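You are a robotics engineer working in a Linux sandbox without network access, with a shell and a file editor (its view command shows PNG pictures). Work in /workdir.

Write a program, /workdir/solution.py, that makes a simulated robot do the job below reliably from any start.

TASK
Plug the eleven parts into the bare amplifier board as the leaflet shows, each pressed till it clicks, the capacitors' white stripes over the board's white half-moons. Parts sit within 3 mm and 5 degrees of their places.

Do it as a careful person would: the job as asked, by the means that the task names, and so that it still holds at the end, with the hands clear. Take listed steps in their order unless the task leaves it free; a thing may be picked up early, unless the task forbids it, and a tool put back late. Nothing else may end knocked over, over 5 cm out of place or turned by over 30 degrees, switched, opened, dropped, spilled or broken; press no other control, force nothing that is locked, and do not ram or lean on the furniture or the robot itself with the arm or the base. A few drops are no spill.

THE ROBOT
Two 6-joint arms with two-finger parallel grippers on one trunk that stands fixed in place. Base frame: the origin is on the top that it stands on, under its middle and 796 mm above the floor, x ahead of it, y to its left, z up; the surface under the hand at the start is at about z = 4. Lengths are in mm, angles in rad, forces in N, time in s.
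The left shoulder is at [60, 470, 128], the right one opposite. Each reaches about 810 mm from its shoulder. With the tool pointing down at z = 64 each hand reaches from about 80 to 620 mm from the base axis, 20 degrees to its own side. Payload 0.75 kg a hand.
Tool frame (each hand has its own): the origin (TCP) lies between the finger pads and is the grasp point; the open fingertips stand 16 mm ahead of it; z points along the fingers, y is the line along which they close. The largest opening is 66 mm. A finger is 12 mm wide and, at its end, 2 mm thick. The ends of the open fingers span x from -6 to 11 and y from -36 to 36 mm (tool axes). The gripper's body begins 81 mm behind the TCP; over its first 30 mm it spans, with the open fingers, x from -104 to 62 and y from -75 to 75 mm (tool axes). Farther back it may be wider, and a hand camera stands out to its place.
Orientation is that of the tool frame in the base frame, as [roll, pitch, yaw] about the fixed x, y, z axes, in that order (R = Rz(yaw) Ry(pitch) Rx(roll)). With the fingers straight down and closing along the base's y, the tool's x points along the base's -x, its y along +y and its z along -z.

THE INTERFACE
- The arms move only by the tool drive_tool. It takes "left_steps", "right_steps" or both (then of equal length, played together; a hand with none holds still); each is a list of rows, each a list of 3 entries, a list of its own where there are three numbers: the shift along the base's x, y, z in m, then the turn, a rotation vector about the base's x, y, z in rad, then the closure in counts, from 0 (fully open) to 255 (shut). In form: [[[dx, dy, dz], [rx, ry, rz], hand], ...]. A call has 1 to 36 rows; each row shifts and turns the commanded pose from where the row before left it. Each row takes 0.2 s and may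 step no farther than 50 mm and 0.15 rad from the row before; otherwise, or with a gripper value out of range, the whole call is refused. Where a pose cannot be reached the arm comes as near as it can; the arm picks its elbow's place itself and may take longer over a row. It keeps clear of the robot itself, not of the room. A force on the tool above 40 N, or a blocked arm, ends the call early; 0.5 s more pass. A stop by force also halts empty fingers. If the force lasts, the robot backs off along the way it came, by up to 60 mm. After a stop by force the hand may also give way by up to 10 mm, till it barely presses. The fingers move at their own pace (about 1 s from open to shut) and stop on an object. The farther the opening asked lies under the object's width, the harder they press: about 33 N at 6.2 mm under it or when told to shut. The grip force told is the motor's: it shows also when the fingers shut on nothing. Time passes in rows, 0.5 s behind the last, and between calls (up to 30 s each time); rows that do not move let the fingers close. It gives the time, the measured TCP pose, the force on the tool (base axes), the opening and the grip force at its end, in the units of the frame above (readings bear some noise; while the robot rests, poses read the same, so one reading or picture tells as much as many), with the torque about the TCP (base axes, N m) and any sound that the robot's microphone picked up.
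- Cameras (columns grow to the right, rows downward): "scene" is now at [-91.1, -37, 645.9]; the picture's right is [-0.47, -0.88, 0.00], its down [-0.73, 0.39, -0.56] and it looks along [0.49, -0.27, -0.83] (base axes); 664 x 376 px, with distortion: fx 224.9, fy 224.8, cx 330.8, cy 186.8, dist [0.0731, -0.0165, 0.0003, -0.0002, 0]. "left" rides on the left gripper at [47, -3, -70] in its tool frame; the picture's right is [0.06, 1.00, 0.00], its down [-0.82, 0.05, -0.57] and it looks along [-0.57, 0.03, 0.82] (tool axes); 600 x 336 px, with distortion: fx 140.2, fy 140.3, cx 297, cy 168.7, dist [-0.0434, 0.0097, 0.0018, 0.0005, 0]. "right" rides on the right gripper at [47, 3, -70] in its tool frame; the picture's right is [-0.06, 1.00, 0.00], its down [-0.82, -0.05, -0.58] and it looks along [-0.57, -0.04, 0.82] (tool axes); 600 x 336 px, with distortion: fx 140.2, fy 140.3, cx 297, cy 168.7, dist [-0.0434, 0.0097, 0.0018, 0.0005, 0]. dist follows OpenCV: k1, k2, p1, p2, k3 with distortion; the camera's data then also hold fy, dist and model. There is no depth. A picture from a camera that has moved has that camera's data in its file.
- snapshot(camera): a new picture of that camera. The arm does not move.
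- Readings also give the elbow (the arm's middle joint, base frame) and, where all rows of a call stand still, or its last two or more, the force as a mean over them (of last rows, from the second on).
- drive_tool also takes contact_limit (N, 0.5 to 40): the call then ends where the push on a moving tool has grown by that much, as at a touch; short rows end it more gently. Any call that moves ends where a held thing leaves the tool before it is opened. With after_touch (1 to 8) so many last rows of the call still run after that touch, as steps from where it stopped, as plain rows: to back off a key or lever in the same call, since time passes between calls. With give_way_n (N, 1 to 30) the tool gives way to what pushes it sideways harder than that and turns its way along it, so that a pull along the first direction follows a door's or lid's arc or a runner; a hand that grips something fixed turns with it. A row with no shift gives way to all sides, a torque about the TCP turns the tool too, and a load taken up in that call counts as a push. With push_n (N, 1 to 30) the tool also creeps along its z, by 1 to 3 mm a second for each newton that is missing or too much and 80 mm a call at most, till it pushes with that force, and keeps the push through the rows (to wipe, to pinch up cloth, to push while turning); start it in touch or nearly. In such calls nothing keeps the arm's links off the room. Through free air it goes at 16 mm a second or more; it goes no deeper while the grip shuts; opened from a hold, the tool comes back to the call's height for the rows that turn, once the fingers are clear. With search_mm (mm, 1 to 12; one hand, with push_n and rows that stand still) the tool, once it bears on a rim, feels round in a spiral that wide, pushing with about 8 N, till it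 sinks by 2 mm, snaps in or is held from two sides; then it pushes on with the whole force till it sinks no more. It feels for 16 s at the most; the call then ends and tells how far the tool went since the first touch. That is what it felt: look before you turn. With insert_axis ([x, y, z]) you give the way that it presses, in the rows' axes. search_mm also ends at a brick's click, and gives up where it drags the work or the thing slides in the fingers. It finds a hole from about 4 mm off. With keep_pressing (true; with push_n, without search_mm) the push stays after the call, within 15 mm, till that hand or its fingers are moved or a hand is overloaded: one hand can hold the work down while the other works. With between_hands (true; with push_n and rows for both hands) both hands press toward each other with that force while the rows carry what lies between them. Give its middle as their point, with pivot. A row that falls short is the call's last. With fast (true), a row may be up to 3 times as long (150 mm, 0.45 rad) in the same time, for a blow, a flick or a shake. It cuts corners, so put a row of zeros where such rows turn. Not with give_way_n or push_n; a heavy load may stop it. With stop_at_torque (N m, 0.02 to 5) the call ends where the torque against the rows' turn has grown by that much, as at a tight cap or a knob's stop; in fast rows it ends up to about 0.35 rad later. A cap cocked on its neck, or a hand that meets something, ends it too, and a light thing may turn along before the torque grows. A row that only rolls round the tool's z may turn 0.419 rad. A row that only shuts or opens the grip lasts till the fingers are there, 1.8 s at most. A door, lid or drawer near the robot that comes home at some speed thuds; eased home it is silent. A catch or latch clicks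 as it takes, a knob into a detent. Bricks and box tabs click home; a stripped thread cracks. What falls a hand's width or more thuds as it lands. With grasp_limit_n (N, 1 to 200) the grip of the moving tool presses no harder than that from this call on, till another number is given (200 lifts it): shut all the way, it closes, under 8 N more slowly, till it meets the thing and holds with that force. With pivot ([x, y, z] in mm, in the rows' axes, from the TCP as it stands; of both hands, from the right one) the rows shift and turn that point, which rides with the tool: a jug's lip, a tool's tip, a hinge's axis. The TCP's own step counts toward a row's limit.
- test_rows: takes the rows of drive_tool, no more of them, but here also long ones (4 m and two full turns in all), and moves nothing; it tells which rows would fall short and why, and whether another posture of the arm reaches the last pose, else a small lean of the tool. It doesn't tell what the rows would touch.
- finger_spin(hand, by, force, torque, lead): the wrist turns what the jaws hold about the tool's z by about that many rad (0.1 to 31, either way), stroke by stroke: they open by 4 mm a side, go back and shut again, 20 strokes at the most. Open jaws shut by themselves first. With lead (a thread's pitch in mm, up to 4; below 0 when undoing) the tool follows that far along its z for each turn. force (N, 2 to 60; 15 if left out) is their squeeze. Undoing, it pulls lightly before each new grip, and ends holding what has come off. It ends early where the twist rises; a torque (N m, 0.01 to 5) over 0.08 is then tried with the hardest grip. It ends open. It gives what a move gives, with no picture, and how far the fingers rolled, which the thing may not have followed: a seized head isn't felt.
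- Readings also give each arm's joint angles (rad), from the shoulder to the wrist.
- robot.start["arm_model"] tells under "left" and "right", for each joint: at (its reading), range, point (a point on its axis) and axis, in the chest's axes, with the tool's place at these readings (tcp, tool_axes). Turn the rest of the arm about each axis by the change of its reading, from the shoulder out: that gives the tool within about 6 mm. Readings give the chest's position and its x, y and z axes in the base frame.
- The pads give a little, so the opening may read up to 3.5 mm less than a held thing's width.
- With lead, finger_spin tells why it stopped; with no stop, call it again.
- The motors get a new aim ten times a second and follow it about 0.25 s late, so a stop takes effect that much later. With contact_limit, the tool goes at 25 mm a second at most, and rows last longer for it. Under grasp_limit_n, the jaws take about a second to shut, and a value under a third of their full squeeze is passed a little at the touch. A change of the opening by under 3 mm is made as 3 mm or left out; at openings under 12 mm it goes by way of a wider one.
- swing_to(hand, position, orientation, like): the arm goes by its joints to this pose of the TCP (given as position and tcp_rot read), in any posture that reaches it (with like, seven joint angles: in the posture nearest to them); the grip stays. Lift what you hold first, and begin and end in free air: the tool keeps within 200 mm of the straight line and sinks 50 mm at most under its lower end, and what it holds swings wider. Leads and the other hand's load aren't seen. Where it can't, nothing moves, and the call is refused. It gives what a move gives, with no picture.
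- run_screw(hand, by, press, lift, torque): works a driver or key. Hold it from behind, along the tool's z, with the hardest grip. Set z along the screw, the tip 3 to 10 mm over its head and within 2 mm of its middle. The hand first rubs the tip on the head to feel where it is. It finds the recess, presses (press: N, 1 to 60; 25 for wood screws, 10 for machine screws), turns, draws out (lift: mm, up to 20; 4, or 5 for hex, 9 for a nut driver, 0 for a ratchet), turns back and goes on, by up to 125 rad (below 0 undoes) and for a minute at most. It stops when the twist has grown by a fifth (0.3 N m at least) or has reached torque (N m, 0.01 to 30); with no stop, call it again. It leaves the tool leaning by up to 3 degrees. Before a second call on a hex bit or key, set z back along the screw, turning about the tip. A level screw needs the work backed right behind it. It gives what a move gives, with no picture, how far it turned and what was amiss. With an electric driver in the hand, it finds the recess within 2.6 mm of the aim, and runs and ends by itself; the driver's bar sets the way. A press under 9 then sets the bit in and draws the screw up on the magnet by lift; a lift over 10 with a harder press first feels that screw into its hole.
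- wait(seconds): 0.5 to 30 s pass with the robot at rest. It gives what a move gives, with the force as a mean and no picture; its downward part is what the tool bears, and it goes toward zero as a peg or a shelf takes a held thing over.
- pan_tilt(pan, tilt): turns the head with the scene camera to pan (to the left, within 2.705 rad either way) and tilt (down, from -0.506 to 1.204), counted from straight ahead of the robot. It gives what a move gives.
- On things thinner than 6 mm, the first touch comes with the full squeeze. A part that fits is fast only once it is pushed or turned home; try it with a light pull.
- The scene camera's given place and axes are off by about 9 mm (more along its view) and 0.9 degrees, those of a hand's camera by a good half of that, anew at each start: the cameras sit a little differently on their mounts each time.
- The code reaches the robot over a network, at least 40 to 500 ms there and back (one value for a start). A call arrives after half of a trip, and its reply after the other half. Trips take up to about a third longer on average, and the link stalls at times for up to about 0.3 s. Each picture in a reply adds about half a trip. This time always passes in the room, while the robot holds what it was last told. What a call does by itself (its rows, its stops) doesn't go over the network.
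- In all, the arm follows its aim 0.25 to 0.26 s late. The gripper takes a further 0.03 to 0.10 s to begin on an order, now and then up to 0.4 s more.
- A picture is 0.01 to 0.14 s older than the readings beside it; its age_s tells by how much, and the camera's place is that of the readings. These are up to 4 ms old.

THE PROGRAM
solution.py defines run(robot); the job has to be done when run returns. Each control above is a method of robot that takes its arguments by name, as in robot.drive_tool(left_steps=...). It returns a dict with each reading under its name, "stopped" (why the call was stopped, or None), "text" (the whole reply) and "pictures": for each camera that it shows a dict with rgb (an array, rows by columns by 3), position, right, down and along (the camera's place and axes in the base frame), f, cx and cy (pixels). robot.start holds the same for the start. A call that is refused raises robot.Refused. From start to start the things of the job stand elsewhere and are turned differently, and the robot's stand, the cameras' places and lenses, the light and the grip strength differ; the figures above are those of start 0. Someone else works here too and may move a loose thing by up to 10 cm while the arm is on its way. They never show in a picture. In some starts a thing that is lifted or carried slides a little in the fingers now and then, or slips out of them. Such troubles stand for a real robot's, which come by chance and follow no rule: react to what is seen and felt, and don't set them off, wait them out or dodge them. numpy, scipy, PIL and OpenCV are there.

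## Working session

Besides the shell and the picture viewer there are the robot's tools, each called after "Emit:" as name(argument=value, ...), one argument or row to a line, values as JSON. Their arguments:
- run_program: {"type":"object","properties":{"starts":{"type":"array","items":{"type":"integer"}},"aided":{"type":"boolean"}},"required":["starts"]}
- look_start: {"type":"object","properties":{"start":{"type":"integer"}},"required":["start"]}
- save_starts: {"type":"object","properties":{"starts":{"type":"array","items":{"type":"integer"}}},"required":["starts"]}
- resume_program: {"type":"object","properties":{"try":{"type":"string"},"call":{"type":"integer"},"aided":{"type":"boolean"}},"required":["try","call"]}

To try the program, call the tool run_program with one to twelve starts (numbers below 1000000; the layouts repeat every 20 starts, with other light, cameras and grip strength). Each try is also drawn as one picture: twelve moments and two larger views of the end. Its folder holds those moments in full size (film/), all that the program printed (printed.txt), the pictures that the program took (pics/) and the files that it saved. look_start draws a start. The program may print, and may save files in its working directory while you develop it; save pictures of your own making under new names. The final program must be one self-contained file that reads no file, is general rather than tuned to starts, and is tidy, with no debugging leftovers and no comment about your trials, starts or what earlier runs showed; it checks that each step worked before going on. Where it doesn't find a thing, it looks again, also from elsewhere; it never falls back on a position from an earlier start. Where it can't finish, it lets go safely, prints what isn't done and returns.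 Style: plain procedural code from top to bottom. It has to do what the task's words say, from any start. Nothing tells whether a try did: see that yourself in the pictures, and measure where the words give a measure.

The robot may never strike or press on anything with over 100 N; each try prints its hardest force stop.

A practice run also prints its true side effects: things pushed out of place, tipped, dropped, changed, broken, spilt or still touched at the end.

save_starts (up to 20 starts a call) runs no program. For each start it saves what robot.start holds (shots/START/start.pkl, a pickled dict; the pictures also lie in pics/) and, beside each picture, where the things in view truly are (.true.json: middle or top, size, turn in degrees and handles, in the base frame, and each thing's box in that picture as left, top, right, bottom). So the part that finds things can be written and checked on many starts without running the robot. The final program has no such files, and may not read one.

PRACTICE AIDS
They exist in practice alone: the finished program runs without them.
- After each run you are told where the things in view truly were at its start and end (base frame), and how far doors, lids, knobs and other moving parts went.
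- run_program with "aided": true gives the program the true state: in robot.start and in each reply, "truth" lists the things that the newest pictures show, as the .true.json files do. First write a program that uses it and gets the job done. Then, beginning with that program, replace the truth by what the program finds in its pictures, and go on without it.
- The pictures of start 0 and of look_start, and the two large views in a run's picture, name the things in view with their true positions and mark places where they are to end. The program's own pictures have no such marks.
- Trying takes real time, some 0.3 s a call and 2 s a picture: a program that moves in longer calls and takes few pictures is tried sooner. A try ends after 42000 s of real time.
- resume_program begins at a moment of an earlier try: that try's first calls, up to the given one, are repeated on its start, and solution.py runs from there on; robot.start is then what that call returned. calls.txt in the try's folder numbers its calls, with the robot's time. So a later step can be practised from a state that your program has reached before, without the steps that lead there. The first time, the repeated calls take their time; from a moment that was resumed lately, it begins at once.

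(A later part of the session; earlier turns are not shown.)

```bash
cd /workdir && cat src/65_handle.py
```

```text
# ---------------------------------------------------------------- taking parts

SHOVE = 21.0  # a third of it is the way up to the touch


def holding(hand):
    return ARM[hand]['held'] is not None


def roomy_opening(part, tool, width):
    """The widest opening, up to well over a part's width, that leaves the fingers clear at a pose."""
    heights = widened(height_map(part), 3)
    return width + next((room for room in (16, 11) if headroom(heights, tool, finger_points(width + room)) > 1), GRIP_ROOM)


def clamped(hand, form, in_hand):
    """Where the fingers have a part once they have shut on it. Held by its ends, it has its top against one of them."""
    if abs(in_hand[1, 2]) > 0.7:
        side = np.sign(in_hand[1, 2])
        top = (side * apply(in_hand, form['hull'])[:, 1]).max()
        return shift(y=side * ((ARM[hand]['opening'] + PAD_GIVE) / 2 - top)) @ in_hand
    across = in_hand[1, :3] * (1, 1, 0)
    if not form['round']:
        across *= abs(across) == abs(across).max()
    square = pose(turn=np.cross(in_hand[:3, :3] @ across / np.linalg.norm(across), (0, 1, 0)))
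    in_hand = shift(*CONTACT) @ square @ shift(*-CONTACT) @ in_hand
    in_hand[1, 3] = 0
    return in_hand


def measure_grip(hand, view, slides=(-4, -2, 2, 4), leaning=False):
    """Corrects the held part's pose in the fingers from a picture, trying also whether it has slid by so much.

    One picture tells its distance and lean poorly. So it keeps its place along the part's plumb, which is the line of sight
    till the part has borne on something, and its lean changes only where that is asked for and fits plainly better.
    """
    part = ARM[hand]['held']
    form, prior, across = part['shape'], clamped(hand, part['shape'], part['in hand']), np.cross((0, 1, 0), part['plumb'])
    close = dict(view, camera=ARM[hand]['eye'])
    pieces = [patch(close, apply(prior, form['middle']), np.linalg.norm(form['size']) / 2 + 14, shade=0.35)]
    rolling = prior[:3, 2] * 0.1 * (form['kind'] in STRIPED and not part['straight'])

    def best_fit(slides, leans, sliding, tilting):
        starts = [pose(CONTACT + slide * across, (0, lean, 0)) @ shift(*-CONTACT) @ prior
                  for slide, lean in itertools.product(slides, leans)]
        spreads = np.r_[np.diag((0.02, 0.2, 0.02, 0.002, tilting, 0.002)), [(*sliding * across, 0, 0, 0), (0, 0, 0, *rolling)]]
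        placed, verdict = best_match(pieces, form, prior, spreads, starts, 0.2)
        return placed, verdict[1] / max(verdict[2], 1)

    placed, misfit = best_fit(slides, [0], 2, 0.001)
    if leaning:
        leant, less = best_fit((-3, 0, 3), (-0.2, 0, 0.2), 3, 0.15)
        if less < 0.8 * misfit and difference(form, placed, leant)[1] > 0.07:
            placed = leant
    part['in hand'] = placed


def settle(hand, goal, height, depth=0.0):
    """Lowers the tool to a pose, again with a corrected aim while it misses; tells whether it got near.

    With a depth it aims so far under the pose, to set something down.
    """
    correction, part = np.zeros(3), ARM[hand]['held']
    for gain in (0.7, 0.5, 0.4, 0.3):
        if not lower(hand, shift(*correction) @ goal, height, depth) or ARM[hand]['held'] is not part:
            return False
        miss = apply(tool_pose(hand), CONTACT) - apply(goal, CONTACT)
        if np.hypot(*miss[:2]) < 1.5 and (depth or abs(miss[2]) < 1.5):
            break
        correction -= gain * np.clip(miss, -3, 3) * (1, 1, not depth)
    return np.linalg.norm(miss) < 3 + depth


def approach(part, hand, goal):
    """Brings the open fingers round a part, by way of two looks at it; tells whether they got there."""
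    form, fingers = part['shape'], finger_points(ARM[hand]['opening'])
    clear = max(apply(part['pose'], form['hull'])[:, 2].max() - apply(goal, fingers)[:, 2].min(),
                -headroom(widened(height_map(), 3), goal, fingers))
    if not travel(hand, over(hand, goal, clear + 20)):
        return False
    for height in (clear + 6, None):
        before = part['pose'] @ shift(*form['middle'])
        if not refit(part, [look(hand)]):
            return False
        yaw = twist(part['pose'] @ inverse(before))[5]
        goal = pose(middle_of(part), (0, 0, yaw)) @ shift(*-before[:3, 3]) @ goal
        if height is not None:
            follow(hand, line(hand, shift(z=height) @ goal), 12)
    return settle(hand, goal, clear + 1)


def pick(part, hand, grasp, width):
    """Takes a part by a grasp and lifts it; tells whether the hand holds it."""
    form = part['shape']
    call_up(hand)
    set_opening(hand, roomy_opening(part, part['pose'] @ grasp, width))
    if approach(part, hand, part['pose'] @ grasp):
        placed, stands = part['pose'], [stand for stand in WORLD['stands'] if lies_on(stand, middle_of(part))]
        part['straight'] = part['straight'] and upright(placed) and len(stands) > 0
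        if part['straight'] and form['round']:
            placed = placed @ turn('z', (heading(inverse(placed) @ stands[0]['pose']) + 90) % 180 - 90)
        set_opening(hand, 0)
        least, most = (-PIN_LENGTH - 1.7, 3.5) if abs(grasp[2, 1]) > 0.7 else (-1.7, 1.7)  # a finger may get between the pins
        if least < ARM[hand]['opening'] + PAD_GIVE - width < most:
            sight_line = CONTACT - ARM[hand]['eye'][:3, 3]
            part.update({'in hand': clamped(hand, form, inverse(tool_pose(hand)) @ placed), 'plumb': sight_line / np.linalg.norm(sight_line),
                         'pose': None, 'site': None, 'failed': [], 'inspected': False})
            part['visited'].append(placed)
            ARM[hand]['held'] = part
            rise(hand)
            return holding(hand)
        set_opening(hand, max(width, ARM[hand]['opening']) + GRIP_ROOM)
    part['failed'].append((hand, grasp))
    part['sure'] = False
    rise(hand)
    return False


def shove(fixture, side):
    """Pushes a stand or the board's holder a little way with the shut fingertips, from its side at this angle.

    The aim leads the tool by 12 mm at most, so the soft arm gives up where something holds against it.
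    """
    frame = fixture['pose'] @ turn('z', side)
    edge, away = apply(turn('z', -side), fixture['shape']['hull'])[:, 0].max(), -frame[:3, 0]
    options = corners(range(-45, 46, 15), range(0, 360, 90), (0, -20, 20))
    goals = np.array([frame @ shift(edge + 12, along, -6) @ attitude(yaw) @ turn('y', pitch) @ shift(*-TIP) for along, yaw, pitch in options])
    costs = np.array([awkwardness(hand, goals) for hand in HANDS]) + (options[:, 0] / 40) ** 2 + abs(options[:, 2]) / 100 \
        + crowding(goals, np.full(len(goals), -GRIP_ROOM), clearance_maps(None))
    if costs.min() > 4:
        return
    which, index = np.unravel_index(np.argmin(costs), costs.shape)
    hand, goal, gone = HANDS[which], goals[index], 0.0
    call_up(hand)
    set_opening(hand, 0)
    if travel(hand, over(hand, goal, 25)) and settle(hand, goal, 12):
        for _ in range(6):
            follow(hand, line(hand, shift(*away * min(gone + 12, SHOVE + 4)) @ goal), 4.5)
            before, gone = gone, (tool_pose(hand) - goal)[:3, 3] @ away
            if not before + 1 < gone < SHOVE - 2:
                break
        follow(hand, line(hand, shift(*away * (gone - 4)) @ goal), 4.5)
    rise(hand)


def make_room(part):
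    """Pushes off the holder and the stands where they hem a part in, twice each at most; tells whether there was any to push."""
    pushed = False
    for number, fixture in enumerate(fixtures()):
        x, y, _ = apply(inverse(fixture['pose']), middle_of(part))
        beyond = np.abs((x, y)) - fixture['shape']['hull'].max(0)[:2]
        if 0 < beyond.max() < 28 and WORLD['shoves'].count(number) < 2:
            WORLD['shoves'].append(number)
            shove(fixture, 90 * np.sign(y) if beyond[1] > beyond[0] else 180 * (x < 0))
            part['failed'], WORLD['stale'], pushed = [], True, True
    return pushed


# ---------------------------------------------------------------- placing parts

POKES = 7
POKE_FORCE = 10
# The pins of these parts stick from the mouth of their holes on; the others drop in loosely.
TIGHT = ('relay', 'film capacitor', 'blue capacitor', 'tall capacitor')
PRESS_FORCES = (16, 21, 26, 30, 34, 42)


def let_go(hand):
    """Opens the fingers without a load on them, and lifts the hand clear."""
    part = ARM[hand]['held']
    bear(hand, CONTACT, 0)
    part['pose'], ARM[hand]['held'] = tool_pose(hand) @ part['in hand'], None
    width = ARM[hand]['opening'] + PAD_GIVE
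    set_opening(hand, min(roomy_opening(part, tool_pose(hand), width), width + 11))
    rise(hand)


def set_aside(hand):
    """Lays the held part on a free spot of the table, whichever way it is held."""
    part = ARM[hand]['held']
    for spot in sorted(table_spots(widened(height_map(), 12)), key=lambda spot: -spot[1] * SIDE[hand]):
        goal = shift(*spot) @ DOWN
        goal[2, 3] += spot[2] - apply(goal, hand_points(hand))[:, 2].min()
        if holding(hand) and travel(hand, over(hand, goal, 20)):
            lower(hand, goal, 3, 4)
            break
    if holding(hand):
        let_go(hand)
    part.update(sure=False, straight=False)


def tool_at(hand, place, offset=np.eye(4)):
    return place_pose(place) @ offset @ inverse(ARM[hand]['held']['in hand'])


def clearance(hand, place):
    """The height of the held part's pins over the top of a place."""
    return apply(tool_pose(hand) @ ARM[hand]['held']['in hand'], (0, 0, -PIN_LENGTH))[2] - place_pose(place)[2, 3]


def sight(hand, place, reach):
    """Measures the grip and the place in a new picture; tells whether the place was found."""
    view = look(hand)
    measure_grip(hand, view, [slide for slide in (-4, -2, 2, 4) if abs(slide) < reach])
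    if place['kind'] == 'board':
        return track_board(view, reach)
    return place['kind'] == 'table' or track_stand(place['stand'], view, place_pose(place)[:3, 3])


def hover(hand, place):
    return travel(hand, over(hand, tool_at(hand, place), 30)) and holding(hand)


def push(hand, place, force):
    """Pushes the held part down; gives how far it sank."""
    part, before = ARM[hand]['held'], clearance(hand, place)
    bear(hand, part['in hand'][:3, 3], force)
    return before - clearance(hand, place) if holding(hand) else 0.0


def poke(hand, place, offset, height=2.5):
    """Sets the held part's pins down at an offset (x, y and yaw) from a place. Gives the offset at which they came down."""
    part = ARM[hand]['held']
    lower(hand, tool_at(hand, place, pose((*offset[:2], PIN_LENGTH), (0, 0, offset[2]))), height, 1)
    landed = inverse(place_pose(place)) @ tool_pose(hand) @ part['in hand']
    if holding(hand):
        push(hand, place, POKE_FORCE)
    return np.r_[apply(landed, (0, 0, -PIN_LENGTH))[:2], np.radians(heading(landed))]


def chances(form, place, misses, softness):
    """How likely the pins are to go in where they miss their place by so much in x, y and yaw."""
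    across = abs(misses[..., 0]) + abs(misses[..., 2]) * form['tips'][1, 1]
    distance = np.hypot(across, misses[..., 1]) if place['kind'] == 'board' else across - 0.4
    return 0.45 - 0.45 * np.tanh((distance - 0.9) / softness)


def touch_off(hand, place):
    """Sets the pins down beside their place, which tells how far they stand out of the hand. Gives the miss, or None.

    A height that is far from the one expected is tried again on the other side.
    """
    part, heights = ARM[hand]['held'], widened(height_map(), 1.5)
    points = np.r_[finger_points(ARM[hand]['opening']), apply(part['in hand'], part['shape']['body'])]
    reach, touches = 4.2 if place['kind'] == 'board' else 5.5, []
    for aside in sorted((reach, -reach), key=lambda x: -headroom(heights, tool_at(hand, place, shift(x)), points)):
        miss = poke(hand, place, (aside, 0, 0), 4) - (aside, 0, 0)
        for _ in range(3):
            if not holding(hand) or clearance(hand, place) > -1.3 or push(hand, place, POKE_FORCE) < 0.7:
                break
        if not holding(hand):
            return None
        touches.append((clearance(hand, place), miss, tool_pose(hand)))
        if abs(touches[-1][0]) < 2.2:
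            break
    excess, miss, tool = min(touches, key=lambda touch: abs(touch[0]))
    if not (-11 if abs(touches[0][0] - touches[-1][0]) < 1 else -5.5) < excess < 14:
        return None
    part.update({'in hand': inverse(tool) @ shift(z=-excess) @ tool @ part['in hand'], 'plumb': tool[2, :3]})
    return miss


def anchored(hand, force):
    """Twists the held part to and fro under a push; tells whether it resists as pins in their holes do."""
    part, torques = ARM[hand]['held'], []
    lever = part['shape']['tips'][1, 1]
    for share in (1, -2, 1):
        bear(hand, part['in hand'][:3, 3], force, share * 20 / lever)
        torques.append(ARM[hand]['torque'])
    return holding(hand) and torques[1] - torques[0] > 0.021 * lever


def work_in(hand, place, rim):
    """Works pins that seem to have caught their holes further in, too gently to slide in the grip; tells whether they are in."""
    snaps, tight = WORLD['snaps'], ARM[hand]['held']['shape']['kind'] in TIGHT

    def sunk():
        return rim - clearance(hand, place) if holding(hand) else 0.0

    def push_on(force):
        while holding(hand) and WORLD['snaps'] == snaps and sunk() < 2.8 and push(hand, place, force) > 0.4:
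            pass

    push_on(14)
    if tight and holding(hand) and sunk() < 2.8:
        caught = anchored(hand, 15)
        push_on(17)
        return sunk() > (0.8 if caught else 2.2)
    return sunk() > 2.8


def feel_in(hand, place):
    """Pokes the held part's pins at their holes or slot till they sink in; tells whether they did.

    Each poke goes where the holes most likely are, given the spots at which the pins have met the rim.
    """
    part, snaps, on_board = ARM[hand]['held'], WORLD['snaps'], place['kind'] == 'board'
    miss = touch_off(hand, place)
    if miss is None or WORLD['snaps'] > snaps:
        return WORLD['snaps'] > snaps
    sight(hand, place, 3)
    rims, correction = [0.0], -0.5 * miss
    spreads = 0.5 if on_board else 1.2, 0.5, 0.04 if part['shape']['round'] and not part['straight'] else 0.01
    spots = np.random.default_rng(0).standard_t(3, (1500, 3)) * spreads
    weights = np.ones(len(spots))
    for _ in range(POKES):
        target = spots[np.argmax(chances(part['shape'], place, spots[:300, None] - spots, 0.7) @ weights)]
        landed = poke(hand, place, target + correction)
        if not holding(hand):
            return False
        sunk = np.median(rims) - clearance(hand, place)
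        if sunk > (2.8 if on_board else 1.6) or (on_board and sunk > 0.55 and work_in(hand, place, np.median(rims))):
            return True
        if not holding(hand):
            return False
        rims += [clearance(hand, place)] if sunk < 0.55 else []
        weights *= 1 - chances(part['shape'], place, landed - spots, 0.3) * (1 if sunk < 0.55 else 0.5)
        correction += (target - landed) * max(1 / (len(rims) + 1), 0.2)
    return False


def press(hand, point, forces, lowest):
    """Pushes a point of the tool down till there is a click, harder each time that it stalls, but not under a level."""
    snaps, anchor = WORLD['snaps'], apply(tool_pose(hand), point)
    for force in forces:
        for _ in range(4):
            before = apply(tool_pose(hand), point)[2]
            if WORLD['snaps'] > snaps or before < lowest or not bear(hand, point, force, anchor=anchor):
                return
            if before - apply(tool_pose(hand), point)[2] < 0.6:
                break


def put(hand, place):
    """Brings the held part to a place and lets go of it there; tells whether that was done."""
    part, snaps, pops = ARM[hand]['held'], WORLD['snaps'], WORLD['pops']
    on_board, standing = place['kind'] == 'board', place['kind'] in ('board', 'slot')
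    if not hover(hand, place):
        return False
    if not sight(hand, place, 12) and not (on_board and locate_board(hand) and holding(hand) and hover(hand, place)):
        WORLD['stale'] = True
        return False
    down = feel_in(hand, place) if standing else settle(hand, tool_at(hand, place), 3, 4)
    if down and standing and WORLD['snaps'] == snaps:
        press(hand, part['in hand'][:3, 3], PRESS_FORCES[:4] if on_board else [7], place_pose(place)[2, 3] - 1.5)
    if down and on_board and holding(hand) and WORLD['snaps'] == snaps and part['shape']['kind'] in STRIPED:
        down = anchored(hand, POKE_FORCE) or WORLD['snaps'] > snaps
    if not (down and holding(hand)):
        rise(hand)
        if holding(hand):
            measure_grip(hand, look(hand), leaning=standing)
        return False
    let_go(hand)
    part.update(site=place.get('site'), fast=WORLD['snaps'] - snaps > WORLD['pops'] - pops, sure=standing)
    if on_board:
        part['pose'] = place_pose(place)
    elif standing:
        part['sure'] = refit(part, [look(hand)])
    return True


def press_on_top(part):
    """Presses a part that stands in its holes with a fingertip on each side of its pins; tells whether it clicked.

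    Where the fingertips meet nothing, the part counts as lost.
    """
    hand, top, snaps = 'right', shift(z=part['shape']['size'][2]), WORLD['snaps']
    stance = part['shape']['size'][0] - 8
    tools = np.array([attitude(yaw, pitch) @ shift(*-TIP) for yaw, pitch in itertools.product(range(-180, 180, 30), (0, -12, 12))])
    goals = part['pose'] @ top @ tools
    costs = awkwardness(hand, goals) + crowding(goals, np.full(len(goals), stance), clearance_maps(part))
    tool = tools[np.argmin(costs + 10 * goals[:, 2, 2] + 0.6 * tools[:, 1, 1] ** 2)]
    call_up(hand)
    set_opening(hand, stance)
    if not travel(hand, over(hand, part['pose'] @ top @ tool, 25)):
        return False
    track_board(look(hand), 12)
    seated = part['pose'] @ top
    settle(hand, shift(z=7) @ seated @ tool, 3)
    for level in (3.5, 1, -1.5, -4):
        follow(hand, line(hand, shift(z=level) @ seated @ tool), 4.5)
        height = apply(tool_pose(hand), TIP)[2] - seated[2, 3]
        if height > level + 1.3:
            break
    if -2.5 < height < 8:
        press(hand, TIP, PRESS_FORCES, seated[2, 3] - 2.5)
    else:
        part.update(pose=None, site=None, fast=False)
        WORLD['stale'] = True
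    rise(hand)
    return WORLD['snaps'] > snaps
```

```bash
cd /workdir && cat src/10_base.py src/20_move.py
```

```text
"""Plugs the eleven parts into the amplifier board, in the order of the leaflet.

Lengths are in mm, poses are 4x4 matrices, and the world frame is the robot's base frame.
"""
import heapq
import itertools

import cv2
import numpy as np
from scipy.ndimage import map_coordinates
from scipy.spatial import ConvexHull
from scipy.spatial.transform import Rotation

HANDS = ('left', 'right')
ARM = {'left': {}, 'right': {}}
WORLD = {}


# ---------------------------------------------------------------- geometry

def pose(position=(0, 0, 0), turn=(0, 0, 0)):
    """The pose with this position and rotation vector."""
    matrix = np.eye(4)
    matrix[:3, :3] = cv2.Rodrigues(np.array(turn, float))[0]
    matrix[:3, 3] = position
    return matrix


def shift(x=0.0, y=0.0, z=0.0):
    matrix = np.eye(4)
    matrix[:3, 3] = x, y, z
    return matrix


def turn(axis, degrees):
    return pose(turn=np.eye(3)['xyz'.index(axis)] * np.radians(degrees))


def inverse(matrix):
    result = np.eye(4)
    result[:3, :3] = matrix[:3, :3].T
    result[:3, 3] = -matrix[:3, :3].T @ matrix[:3, 3]
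    return result


def twist(matrix):
    """Position and rotation vector of a pose."""
    return np.r_[matrix[:3, 3], Rotation.from_matrix(matrix[:3, :3]).as_rotvec()]


def nudge(values):
    return pose(values[:3], values[3:6])


def apply(matrix, points):
    return np.asarray(points, float) @ matrix[:3, :3].T + matrix[:3, 3]


def blend(first, second, share):
    """The pose this share of the way from the first to the second."""
    return first @ nudge(twist(inverse(first) @ second) * share)


def heading(matrix):
    return np.degrees(np.arctan2(matrix[1, 0], matrix[0, 0]))


def corners(xs, ys, zs):
    return np.array(list(itertools.product(xs, ys, zs)), float)


def fit(residuals, start, rounds):
    """Gauss-Newton on unknowns that are scaled to about one."""
    values = np.array(start, float)
    for _ in range(rounds):
        misfit = residuals(values)
        slopes = np.array([residuals(values + step) - misfit for step in np.eye(len(values)) * 1e-3]).T * 1e3
        weights = 1 / np.sqrt(1 + (misfit / 3) ** 2)
        values -= np.linalg.lstsq(slopes * weights[:, None], misfit * weights, rcond=None)[0]
    return values


# ---------------------------------------------------------------- the arms' kinematics

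SIDE = {'left': 1, 'right': -1}
DOWN = turn('y', 180)
JOINT_AXES = (2, 1, 1, 2, 1, 2)
LINKS = np.array([[0, 0, 0], [0, 0, 0], [59.55, 0, 300], [0, 0, 200], [0, 0, 100], [0, 0, 95]])
TOOL_LENGTH = 104.7
JOINT_LOW = np.array([-2.9, -1.7, 0.42, -2.9, 0.2, -2.9])
JOINT_HIGH = np.array([2.9, 1.15, 2.9, 2.9, 2.12, 2.9])
# How far each joint stays behind its aim by friction (unloaded, and more by load), and how far it droops by load.
JOINT_PLAY = np.array([[1.9, 3, 4, 2.5, 3, 3.2], [0, 11.5, 4.5, 0, 0, 0]]) / 1000
JOINT_DROOP = np.array([0, 21.5, 8, 7, 5, 0]) / 1000
JOINT_STIFFNESS = np.array([200, 270, 227, 200, 200, 200]) * 1000  # N mm a rad
# Expected size of an arm's errors: joint zeros, shoulder pose, finger pose, and sag of the two wrist joints.
ARM_ERRORS = np.r_[[0.025] * 6, [2.0] * 3, [0.005] * 3, [0.7] * 3, [0.005] * 3, [0.004] * 2]


def shoulder(hand):
    return shift(60, 470 * SIDE[hand], 128)


def forward(hand, joints):
    """The tool's pose as the motors read it."""
    matrix = shoulder(hand)
    for link, axis, angle in zip(LINKS, JOINT_AXES, joints):
        step = shift(*link)
        a, b = (axis + 1) % 3, (axis + 2) % 3
        step[a, a] = step[b, b] = np.cos(angle)
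        step[b, a] = np.sin(angle)
        step[a, b] = -step[b, a]
        matrix = matrix @ step
    return matrix @ shift(z=TOOL_LENGTH)


def backward(hand, poses):
    """The joint angles (elbow up) for one pose or an array of poses; NaN out of reach."""
    wrist = poses[..., :3, 3] - (LINKS[5, 2] + TOOL_LENGTH) * poses[..., :3, 2] - shoulder(hand)[:3, 3]
    upper, lower = np.linalg.norm(LINKS[2]), LINKS[3, 2] + LINKS[4, 2]
    kink = np.arctan2(LINKS[2, 0], LINKS[2, 2])
    span = np.linalg.norm(wrist, axis=-1)
    span = np.where((span < upper + lower) & (span > 50), span, np.nan)
    waist = np.arctan2(wrist[..., 1], wrist[..., 0])
    lift = np.arccos(wrist[..., 2] / span) - np.arccos((upper**2 + span**2 - lower**2) / (2 * upper * span)) - kink
    elbow = np.arccos((span**2 - upper**2 - lower**2) / (2 * upper * lower)) + kink
    cw, sw, cp, sp = np.cos(waist), np.sin(waist), np.cos(lift + elbow), np.sin(lift + elbow)
    forearm = np.stack([np.stack([cw * cp, sw * cp, -sp], -1), np.stack([-sw, cw, 0 * sw], -1),
                        np.stack([cw * sp, sw * sp, cp], -1)], -2)
    m = forearm @ poses[..., :3, :3]
    return np.stack([waist, lift, elbow, np.arctan2(m[..., 1, 2], m[..., 0, 2]),
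                     np.arccos(np.clip(m[..., 2, 2], -1, 1)), np.arctan2(m[..., 2, 1], -m[..., 2, 0])], -1)


def loads(joints):
    """The pull of the arm's weight on each joint, up to about one."""
    lift, pitch, roll, bend = joints[..., 1], joints[..., 1] + joints[..., 2], joints[..., 3], joints[..., 4]
    elbow = np.sin(pitch) + 0.35 * (np.sin(pitch) * np.cos(bend) + np.cos(pitch) * np.cos(roll) * np.sin(bend))
    forearm = -np.sin(pitch) * np.sin(roll) * np.sin(bend)
    wrist = np.sin(pitch) * np.cos(roll) * np.cos(bend) + np.cos(pitch) * np.sin(bend)
    return np.stack([0 * lift, 0.7 * np.sin(lift + 0.2) + elbow / 2, elbow, forearm, wrist, 0 * lift], -1)


def sag(joints, errors):
    """How far the joints truly stand from their readings."""
    return errors[:6] + loads(joints) * [0, 0, 0, errors[18], errors[19], 0]


def mounting(hand, errors):
    return shoulder(hand) @ nudge(errors[6:12]) @ inverse(shoulder(hand))


def tool_pose(hand, joints=None, errors=None):
    """Where the fingers truly are."""
    joints = ARM[hand]['joints'] if joints is None else joints
    errors = ARM[hand]['errors'] if errors is None else errors
    return mounting(hand, errors) @ forward(hand, joints + sag(joints, errors)) @ nudge(errors[12:18])


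def joints_for(hand, poses):
    """The readings at which the fingers truly have these poses."""
    errors = ARM[hand]['errors']
    joints = backward(hand, inverse(mounting(hand, errors)) @ poses @ inverse(nudge(errors[12:18])))
    return joints - sag(joints, errors)


def reachable(joints, margin=0.0):
    return np.all((joints > JOINT_LOW + margin) & (joints < JOINT_HIGH - margin), axis=-1)


# ---------------------------------------------------------------- the gripper's shape

TIP = np.array([3.4, 0, 16])
WIDEST = 66.0
# Sections through one finger: z, x from and to, and y from and to (counted from half the opening).
FINGER = np.array([[16, -1.4, 8.2, 0, 2.1], [-22, -15.4, 16.1, 4, 18.3], [-45, -24, 26, 6.3, 29], [-60, -30, 27, 7, 33]])
# Boxes round the rail, the mount on the far side, the camera and the wrist.
GRIPPER_BOXES = (((-32, 32), (-77, 77), (-110, -78)), ((-106, -30), (-25, 25), (-135, -92)),
                 ((34, 65), (-16, 16), (-94, -63)), ((-40, 40), (-42, 42), (-230, -110)))


def finger_section(section, opening, side):
    z, x0, x1, y0, y1 = section
    return corners((x0, x1), (side * (opening / 2 + y0), side * (opening / 2 + y1)), [z])


def finger_points(opening):
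    """Points on the surface of both fingers."""
    points = []
    for z in (16, 13, 10, 6, 1, -5, -13, -22, -33, -45, -60):
        x0, x1, y0, y1 = (np.interp(-z, -FINGER[:, 0], FINGER[:, k]) for k in range(1, 5))
        ys = opening / 2 + np.array([y0, y1])
        points.append(corners(np.linspace(x0, x1, 3 if z > 0 else 4), np.r_[ys, -ys], [z]))
    return np.concatenate(points)


def body_points():
    grids = [[np.linspace(low, high, 2 + int((high - low) / step)) for (low, high), step in zip(box, (pitch, pitch, 70))]
             for box, pitch in zip(GRIPPER_BOXES, (20, 11, 11, 28))]
    return np.concatenate([corners(*grid) for grid in grids])


BODY_POINTS = body_points()


# ---------------------------------------------------------------- moving

DRIFT_LIMIT = 6  # moving calls after which the motors' aim is set anew


def listen(reply):
    """Counts the clicks of parts that go home and of parts that come out."""
    for sound in ('snap', 'pop'):
        WORLD[sound + 's'] += sound in str(reply.get('heard'))
    return reply


def read(reply):
    """Takes over the readings of a reply."""
    for hand in HANDS:
        matrix = pose(reply[hand + '_position'], Rotation.from_euler('xyz', reply[hand + '_tcp_rot']).as_rotvec())
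        ARM[hand].update(joints=backward(hand, matrix), opening=reply[hand + '_opening'], torque=reply[hand + '_moment'][2])
    return listen(reply)


def swing(hand, aim):
    """Sends the motors' aim straight to these joint angles, which also undoes the drift that rows leave in it."""
    goal, mirror, robot = forward(hand, aim), -SIDE[hand], WORLD['robot']
    like = np.insert(aim * [mirror, 1, 1, mirror, 1, mirror], 2, 0)
    try:
        reply = read(robot.swing_to(hand=hand, position=goal[:3, 3].tolist(), like=like.tolist(),
                                    orientation=Rotation.from_matrix(goal[:3, :3]).as_euler('xyz').tolist()))
    except robot.Refused:
        return
    ARM[hand].update(aim=aim, sides=np.zeros(6), drift=0)
    take_note(hand, reply)


def take_note(hand, reply):
    """Notes where a move was stopped, and where the held part was lost on the way."""
    arm = ARM[hand]
    if reply['stopped']:
        arm.update(aim=arm['joints'].copy(), sides=np.zeros(6), drift=DRIFT_LIMIT)
    if arm['held'] is not None and (arm['opening'] < 7 or 'left the tool' in str(reply['stopped'])):
        arm['held'], WORLD['stale'] = None, True


def drive(hand, aims, speed=40.0, rest=1):
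    """Sends the motors' aim through these joint angles, at so many mm a row, and rests for some rows.

    Like the moves that build on it, it tells whether it ran to its end.
    """
    arm = ARM[hand]
    rows, last = [], forward(hand, arm['aim'])
    for aim in (aim for aim in aims if np.isfinite(aim).all()):
        change = aim - arm['aim']
        length = np.linalg.norm(forward(hand, aim)[:3, 3] - last[:3, 3])
        count = int(max(length / speed, np.linalg.norm(change) / min(0.12, speed / 200))) + 1
        while True:
            poses = [last] + [forward(hand, arm['aim'] + change * (k + 1) / count) for k in range(count)]
            steps = [(b[:3, 3] - a[:3, 3], twist(b @ inverse(a))[3:]) for a, b in zip(poses, poses[1:])]
            if all(np.linalg.norm(move) < 49 and np.linalg.norm(spin) < 0.147 for move, spin in steps):
                break
            count += 1
        rows += [[(move / 1000).tolist(), spin.tolist(), arm['closure']] for move, spin in steps]
        arm['aim'], last = aim, poses[-1]
    arm['drift'] += len(rows) > 0
    rows += [[[0, 0, 0], [0, 0, 0], arm['closure']]] * rest
    for first in range(0, len(rows), 36):
        reply = read(WORLD['robot'].drive_tool(**{hand + '_steps': rows[first:first + 36]}))
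        take_note(hand, reply)
        if reply['stopped']:
            return False
    return True


def play(joints):
    return JOINT_PLAY[0] + JOINT_PLAY[1] * abs(loads(joints))


def motor_aim(joints, sides):
    """The aim at which the joints come to rest at these angles, when they turn to these sides."""
    return joints - JOINT_DROOP * loads(joints) + sides * play(joints)


def follow(hand, path, speed=40.0, rest=1):
    """Takes the joints through a path."""
    arm = ARM[hand]
    aims, last = [], arm['joints']
    for joints in filter(reachable, path):
        sides = np.where(abs(joints - last) > 0.0004, np.sign(joints - last), arm['sides'])
        if speed < 30 and np.any(sides != arm['sides']):
            aims.append(motor_aim(last, sides))
        aims.append(motor_aim(joints, sides))
        arm['sides'], last = sides, joints
    return drive(hand, aims, speed, rest)


def line(hand, goal, start=None):
    """Joint angles along the straight way to a pose."""
    start = tool_pose(hand) if start is None else start
    step = twist(inverse(start) @ goal)
    count = int(max(np.linalg.norm(step[:3]) / 20, np.linalg.norm(step[3:]) / 0.1)) + 1
    return joints_for(hand, np.array([blend(start, goal, (k + 1) / count) for k in range(count)]))


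def lower(hand, goal, height, depth):
    """Takes the tool to a height over a pose, and lowers it through that pose to a depth under it.

    Each joint is first turned back past its play, so that it comes from the same side every time.
    """
    if tool_pose(hand)[2, 3] > goal[2, 3] + height + 10:
        follow(hand, line(hand, shift(z=height + 4) @ goal), 10, rest=0)
    high, near, deep = joints_for(hand, np.array([shift(z=z) @ goal for z in (height + 2, height, -depth)]))
    sides = ARM[hand]['sides'] = np.where(deep > near - 0.0002, 1, -1)
    back = motor_aim(high - 0.003 * sides, -sides)
    return drive(hand, [back, back, motor_aim(near, sides), motor_aim(deep, sides)], 4.5)


def bear(hand, point, force, twisted=0.0, anchor=None):
    """Has a point of the tool push straight down with a force; with no force the joints go slack where they are.

    The tool may also be twisted about the vertical by so many degrees, and drawn toward standing over a spot.
    """
    tool = tool_pose(hand)
    spot = apply(tool, point)
    aside = (0, 0) if anchor is None else np.clip(anchor - spot, -2, 2)[:2]
    moved = shift(*aside) @ shift(*spot) @ turn('z', twisted) @ shift(*-spot) @ tool
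    joints = ARM[hand]['joints'] + joints_for(hand, moved) - joints_for(hand, tool)
    heights = np.array([apply(tool_pose(hand, joints + step), point)[2] for step in np.eye(7, 6) * 1e-4])
    wind = force * (heights[6] - heights[:6]) * 1e4 / JOINT_STIFFNESS
    sides = ARM[hand]['sides'] = np.clip(wind / play(joints), -1, 1)
    return drive(hand, [motor_aim(joints, sides) + wind], 6)


def set_opening(hand, opening):
    ARM[hand]['closure'] = int(round(np.clip(255 * (1 - opening / WIDEST), 0, 255)))
    return drive(hand, [])


# ---------------------------------------------------------------- keeping clear

CELL = 1.5
MAP_ORIGIN = np.array([0.0, -660.0])
MAP_SHAPE = (440, 880)


def cells(points):
    return (np.asarray(points)[..., :2] - MAP_ORIGIN) / CELL


def raise_map(heights, points):
    """Enters a convex thing into a height map."""
    outline = cv2.convexHull(np.round(cells(points)[:, ::-1] * 16).astype(np.int32))
    mask = cv2.fillConvexPoly(np.zeros(MAP_SHAPE, np.uint8), outline, 1, shift=4) > 0
    heights[mask] = np.maximum(heights[mask], points[:, 2].max())


def headroom(heights, poses, points):
    """The least height of the points over the map, for one pose or an array of poses."""
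    world = (poses[..., :3, :3] @ points.T + poses[..., :3, 3:]).astype(np.float32)
    rows = np.clip((world[..., 0, :] - MAP_ORIGIN[0]) / CELL + 0.5, 0, MAP_SHAPE[0] - 1).astype(int)
    columns = np.clip((world[..., 1, :] - MAP_ORIGIN[1]) / CELL + 0.5, 0, MAP_SHAPE[1] - 1).astype(int)
    return (world[..., 2, :] - heights[rows, columns]).min(-1)


def widened(heights, margin):
    size = 2 * int(round(abs(margin) / CELL)) + 1
    return (cv2.dilate if margin > 0 else cv2.erode)(heights, cv2.getStructuringElement(cv2.MORPH_ELLIPSE, (size, size)))


def hand_points(hand):
    """Points on the gripper and on what it holds."""
    points = [finger_points(ARM[hand]['opening']), BODY_POINTS]
    part = ARM[hand]['held']
    if part is not None:
        points.append(apply(part['in hand'], part['shape']['hull']))
    return np.concatenate(points)


def route(hand, goal):
    """A path of joint angles to a pose that keeps well above everything, or None."""
    heights, points = widened(height_map(), 10), hand_points(hand)
    start, best = tool_pose(hand), None
    for lift, back in ((0, 0), (25, 0), (50, 0), (80, 0), (50, 50), (80, 50), (80, 110), (130, 110)):
        level = min(start[2, 3], goal[2, 3]) + lift
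        raised = [shift(-back, 0, max(0, level - end[2, 3])) @ end for end in (start, goal)]
        stops = [joints_for(hand, end) for end in raised]
        if not reachable(np.array(stops)).all():
            continue
        count = int(np.abs(stops[1] - stops[0]).max() / 0.04) + 2
        between = np.array([tool_pose(hand, joints) for joints in np.linspace(*stops, count)])
        room = headroom(heights, between, points).min()
        path = list(line(hand, raised[0])) if np.abs(raised[0] - start).max() > 1 else []
        path += [stops[1]] + (list(line(hand, goal, raised[1])) if np.abs(raised[1] - goal).max() > 1 else [])
        if np.isfinite(path).all() and (best is None or room > best[0]):
            best = room, path
            if room > 12:
                break
    return best[1] if best is not None and best[0] > 4 else None


def travel(hand, goal):
    """Goes to a pose through free air, by way of the parking pose if need be; tells whether it got there."""
    path = route(hand, goal)
    if path is None and not np.array_equal(goal, parking_pose(hand)) and park(hand):
        path = route(hand, goal)
    if path is None or not follow(hand, path, rest=2):
        return False
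    if ARM[hand]['drift'] >= DRIFT_LIMIT or abs(ARM[hand]['joints'] - path[-1]).max() > 0.03:
        swing(hand, ARM[hand]['aim'])
    return True


def over(hand, goal, least):
    """The pose over a goal, by so many mm at least, at which the hand is clear of everything."""
    needed = 14 - headroom(widened(height_map(), 10), goal, hand_points(hand))
    options = [shift(z=height) @ goal for height in np.linspace(max(needed, least), least, 5)]
    return next((option for option in options if reachable(joints_for(hand, option), 0.02)), options[-1])


def rise(hand, least=20.0):
    """Takes a hand straight up into free air."""
    follow(hand, line(hand, over(hand, tool_pose(hand), least)), 12)


def parking_pose(hand):
    return shift(210, 350 * SIDE[hand], 230) @ DOWN


def park(hand):
    return travel(hand, parking_pose(hand))
```

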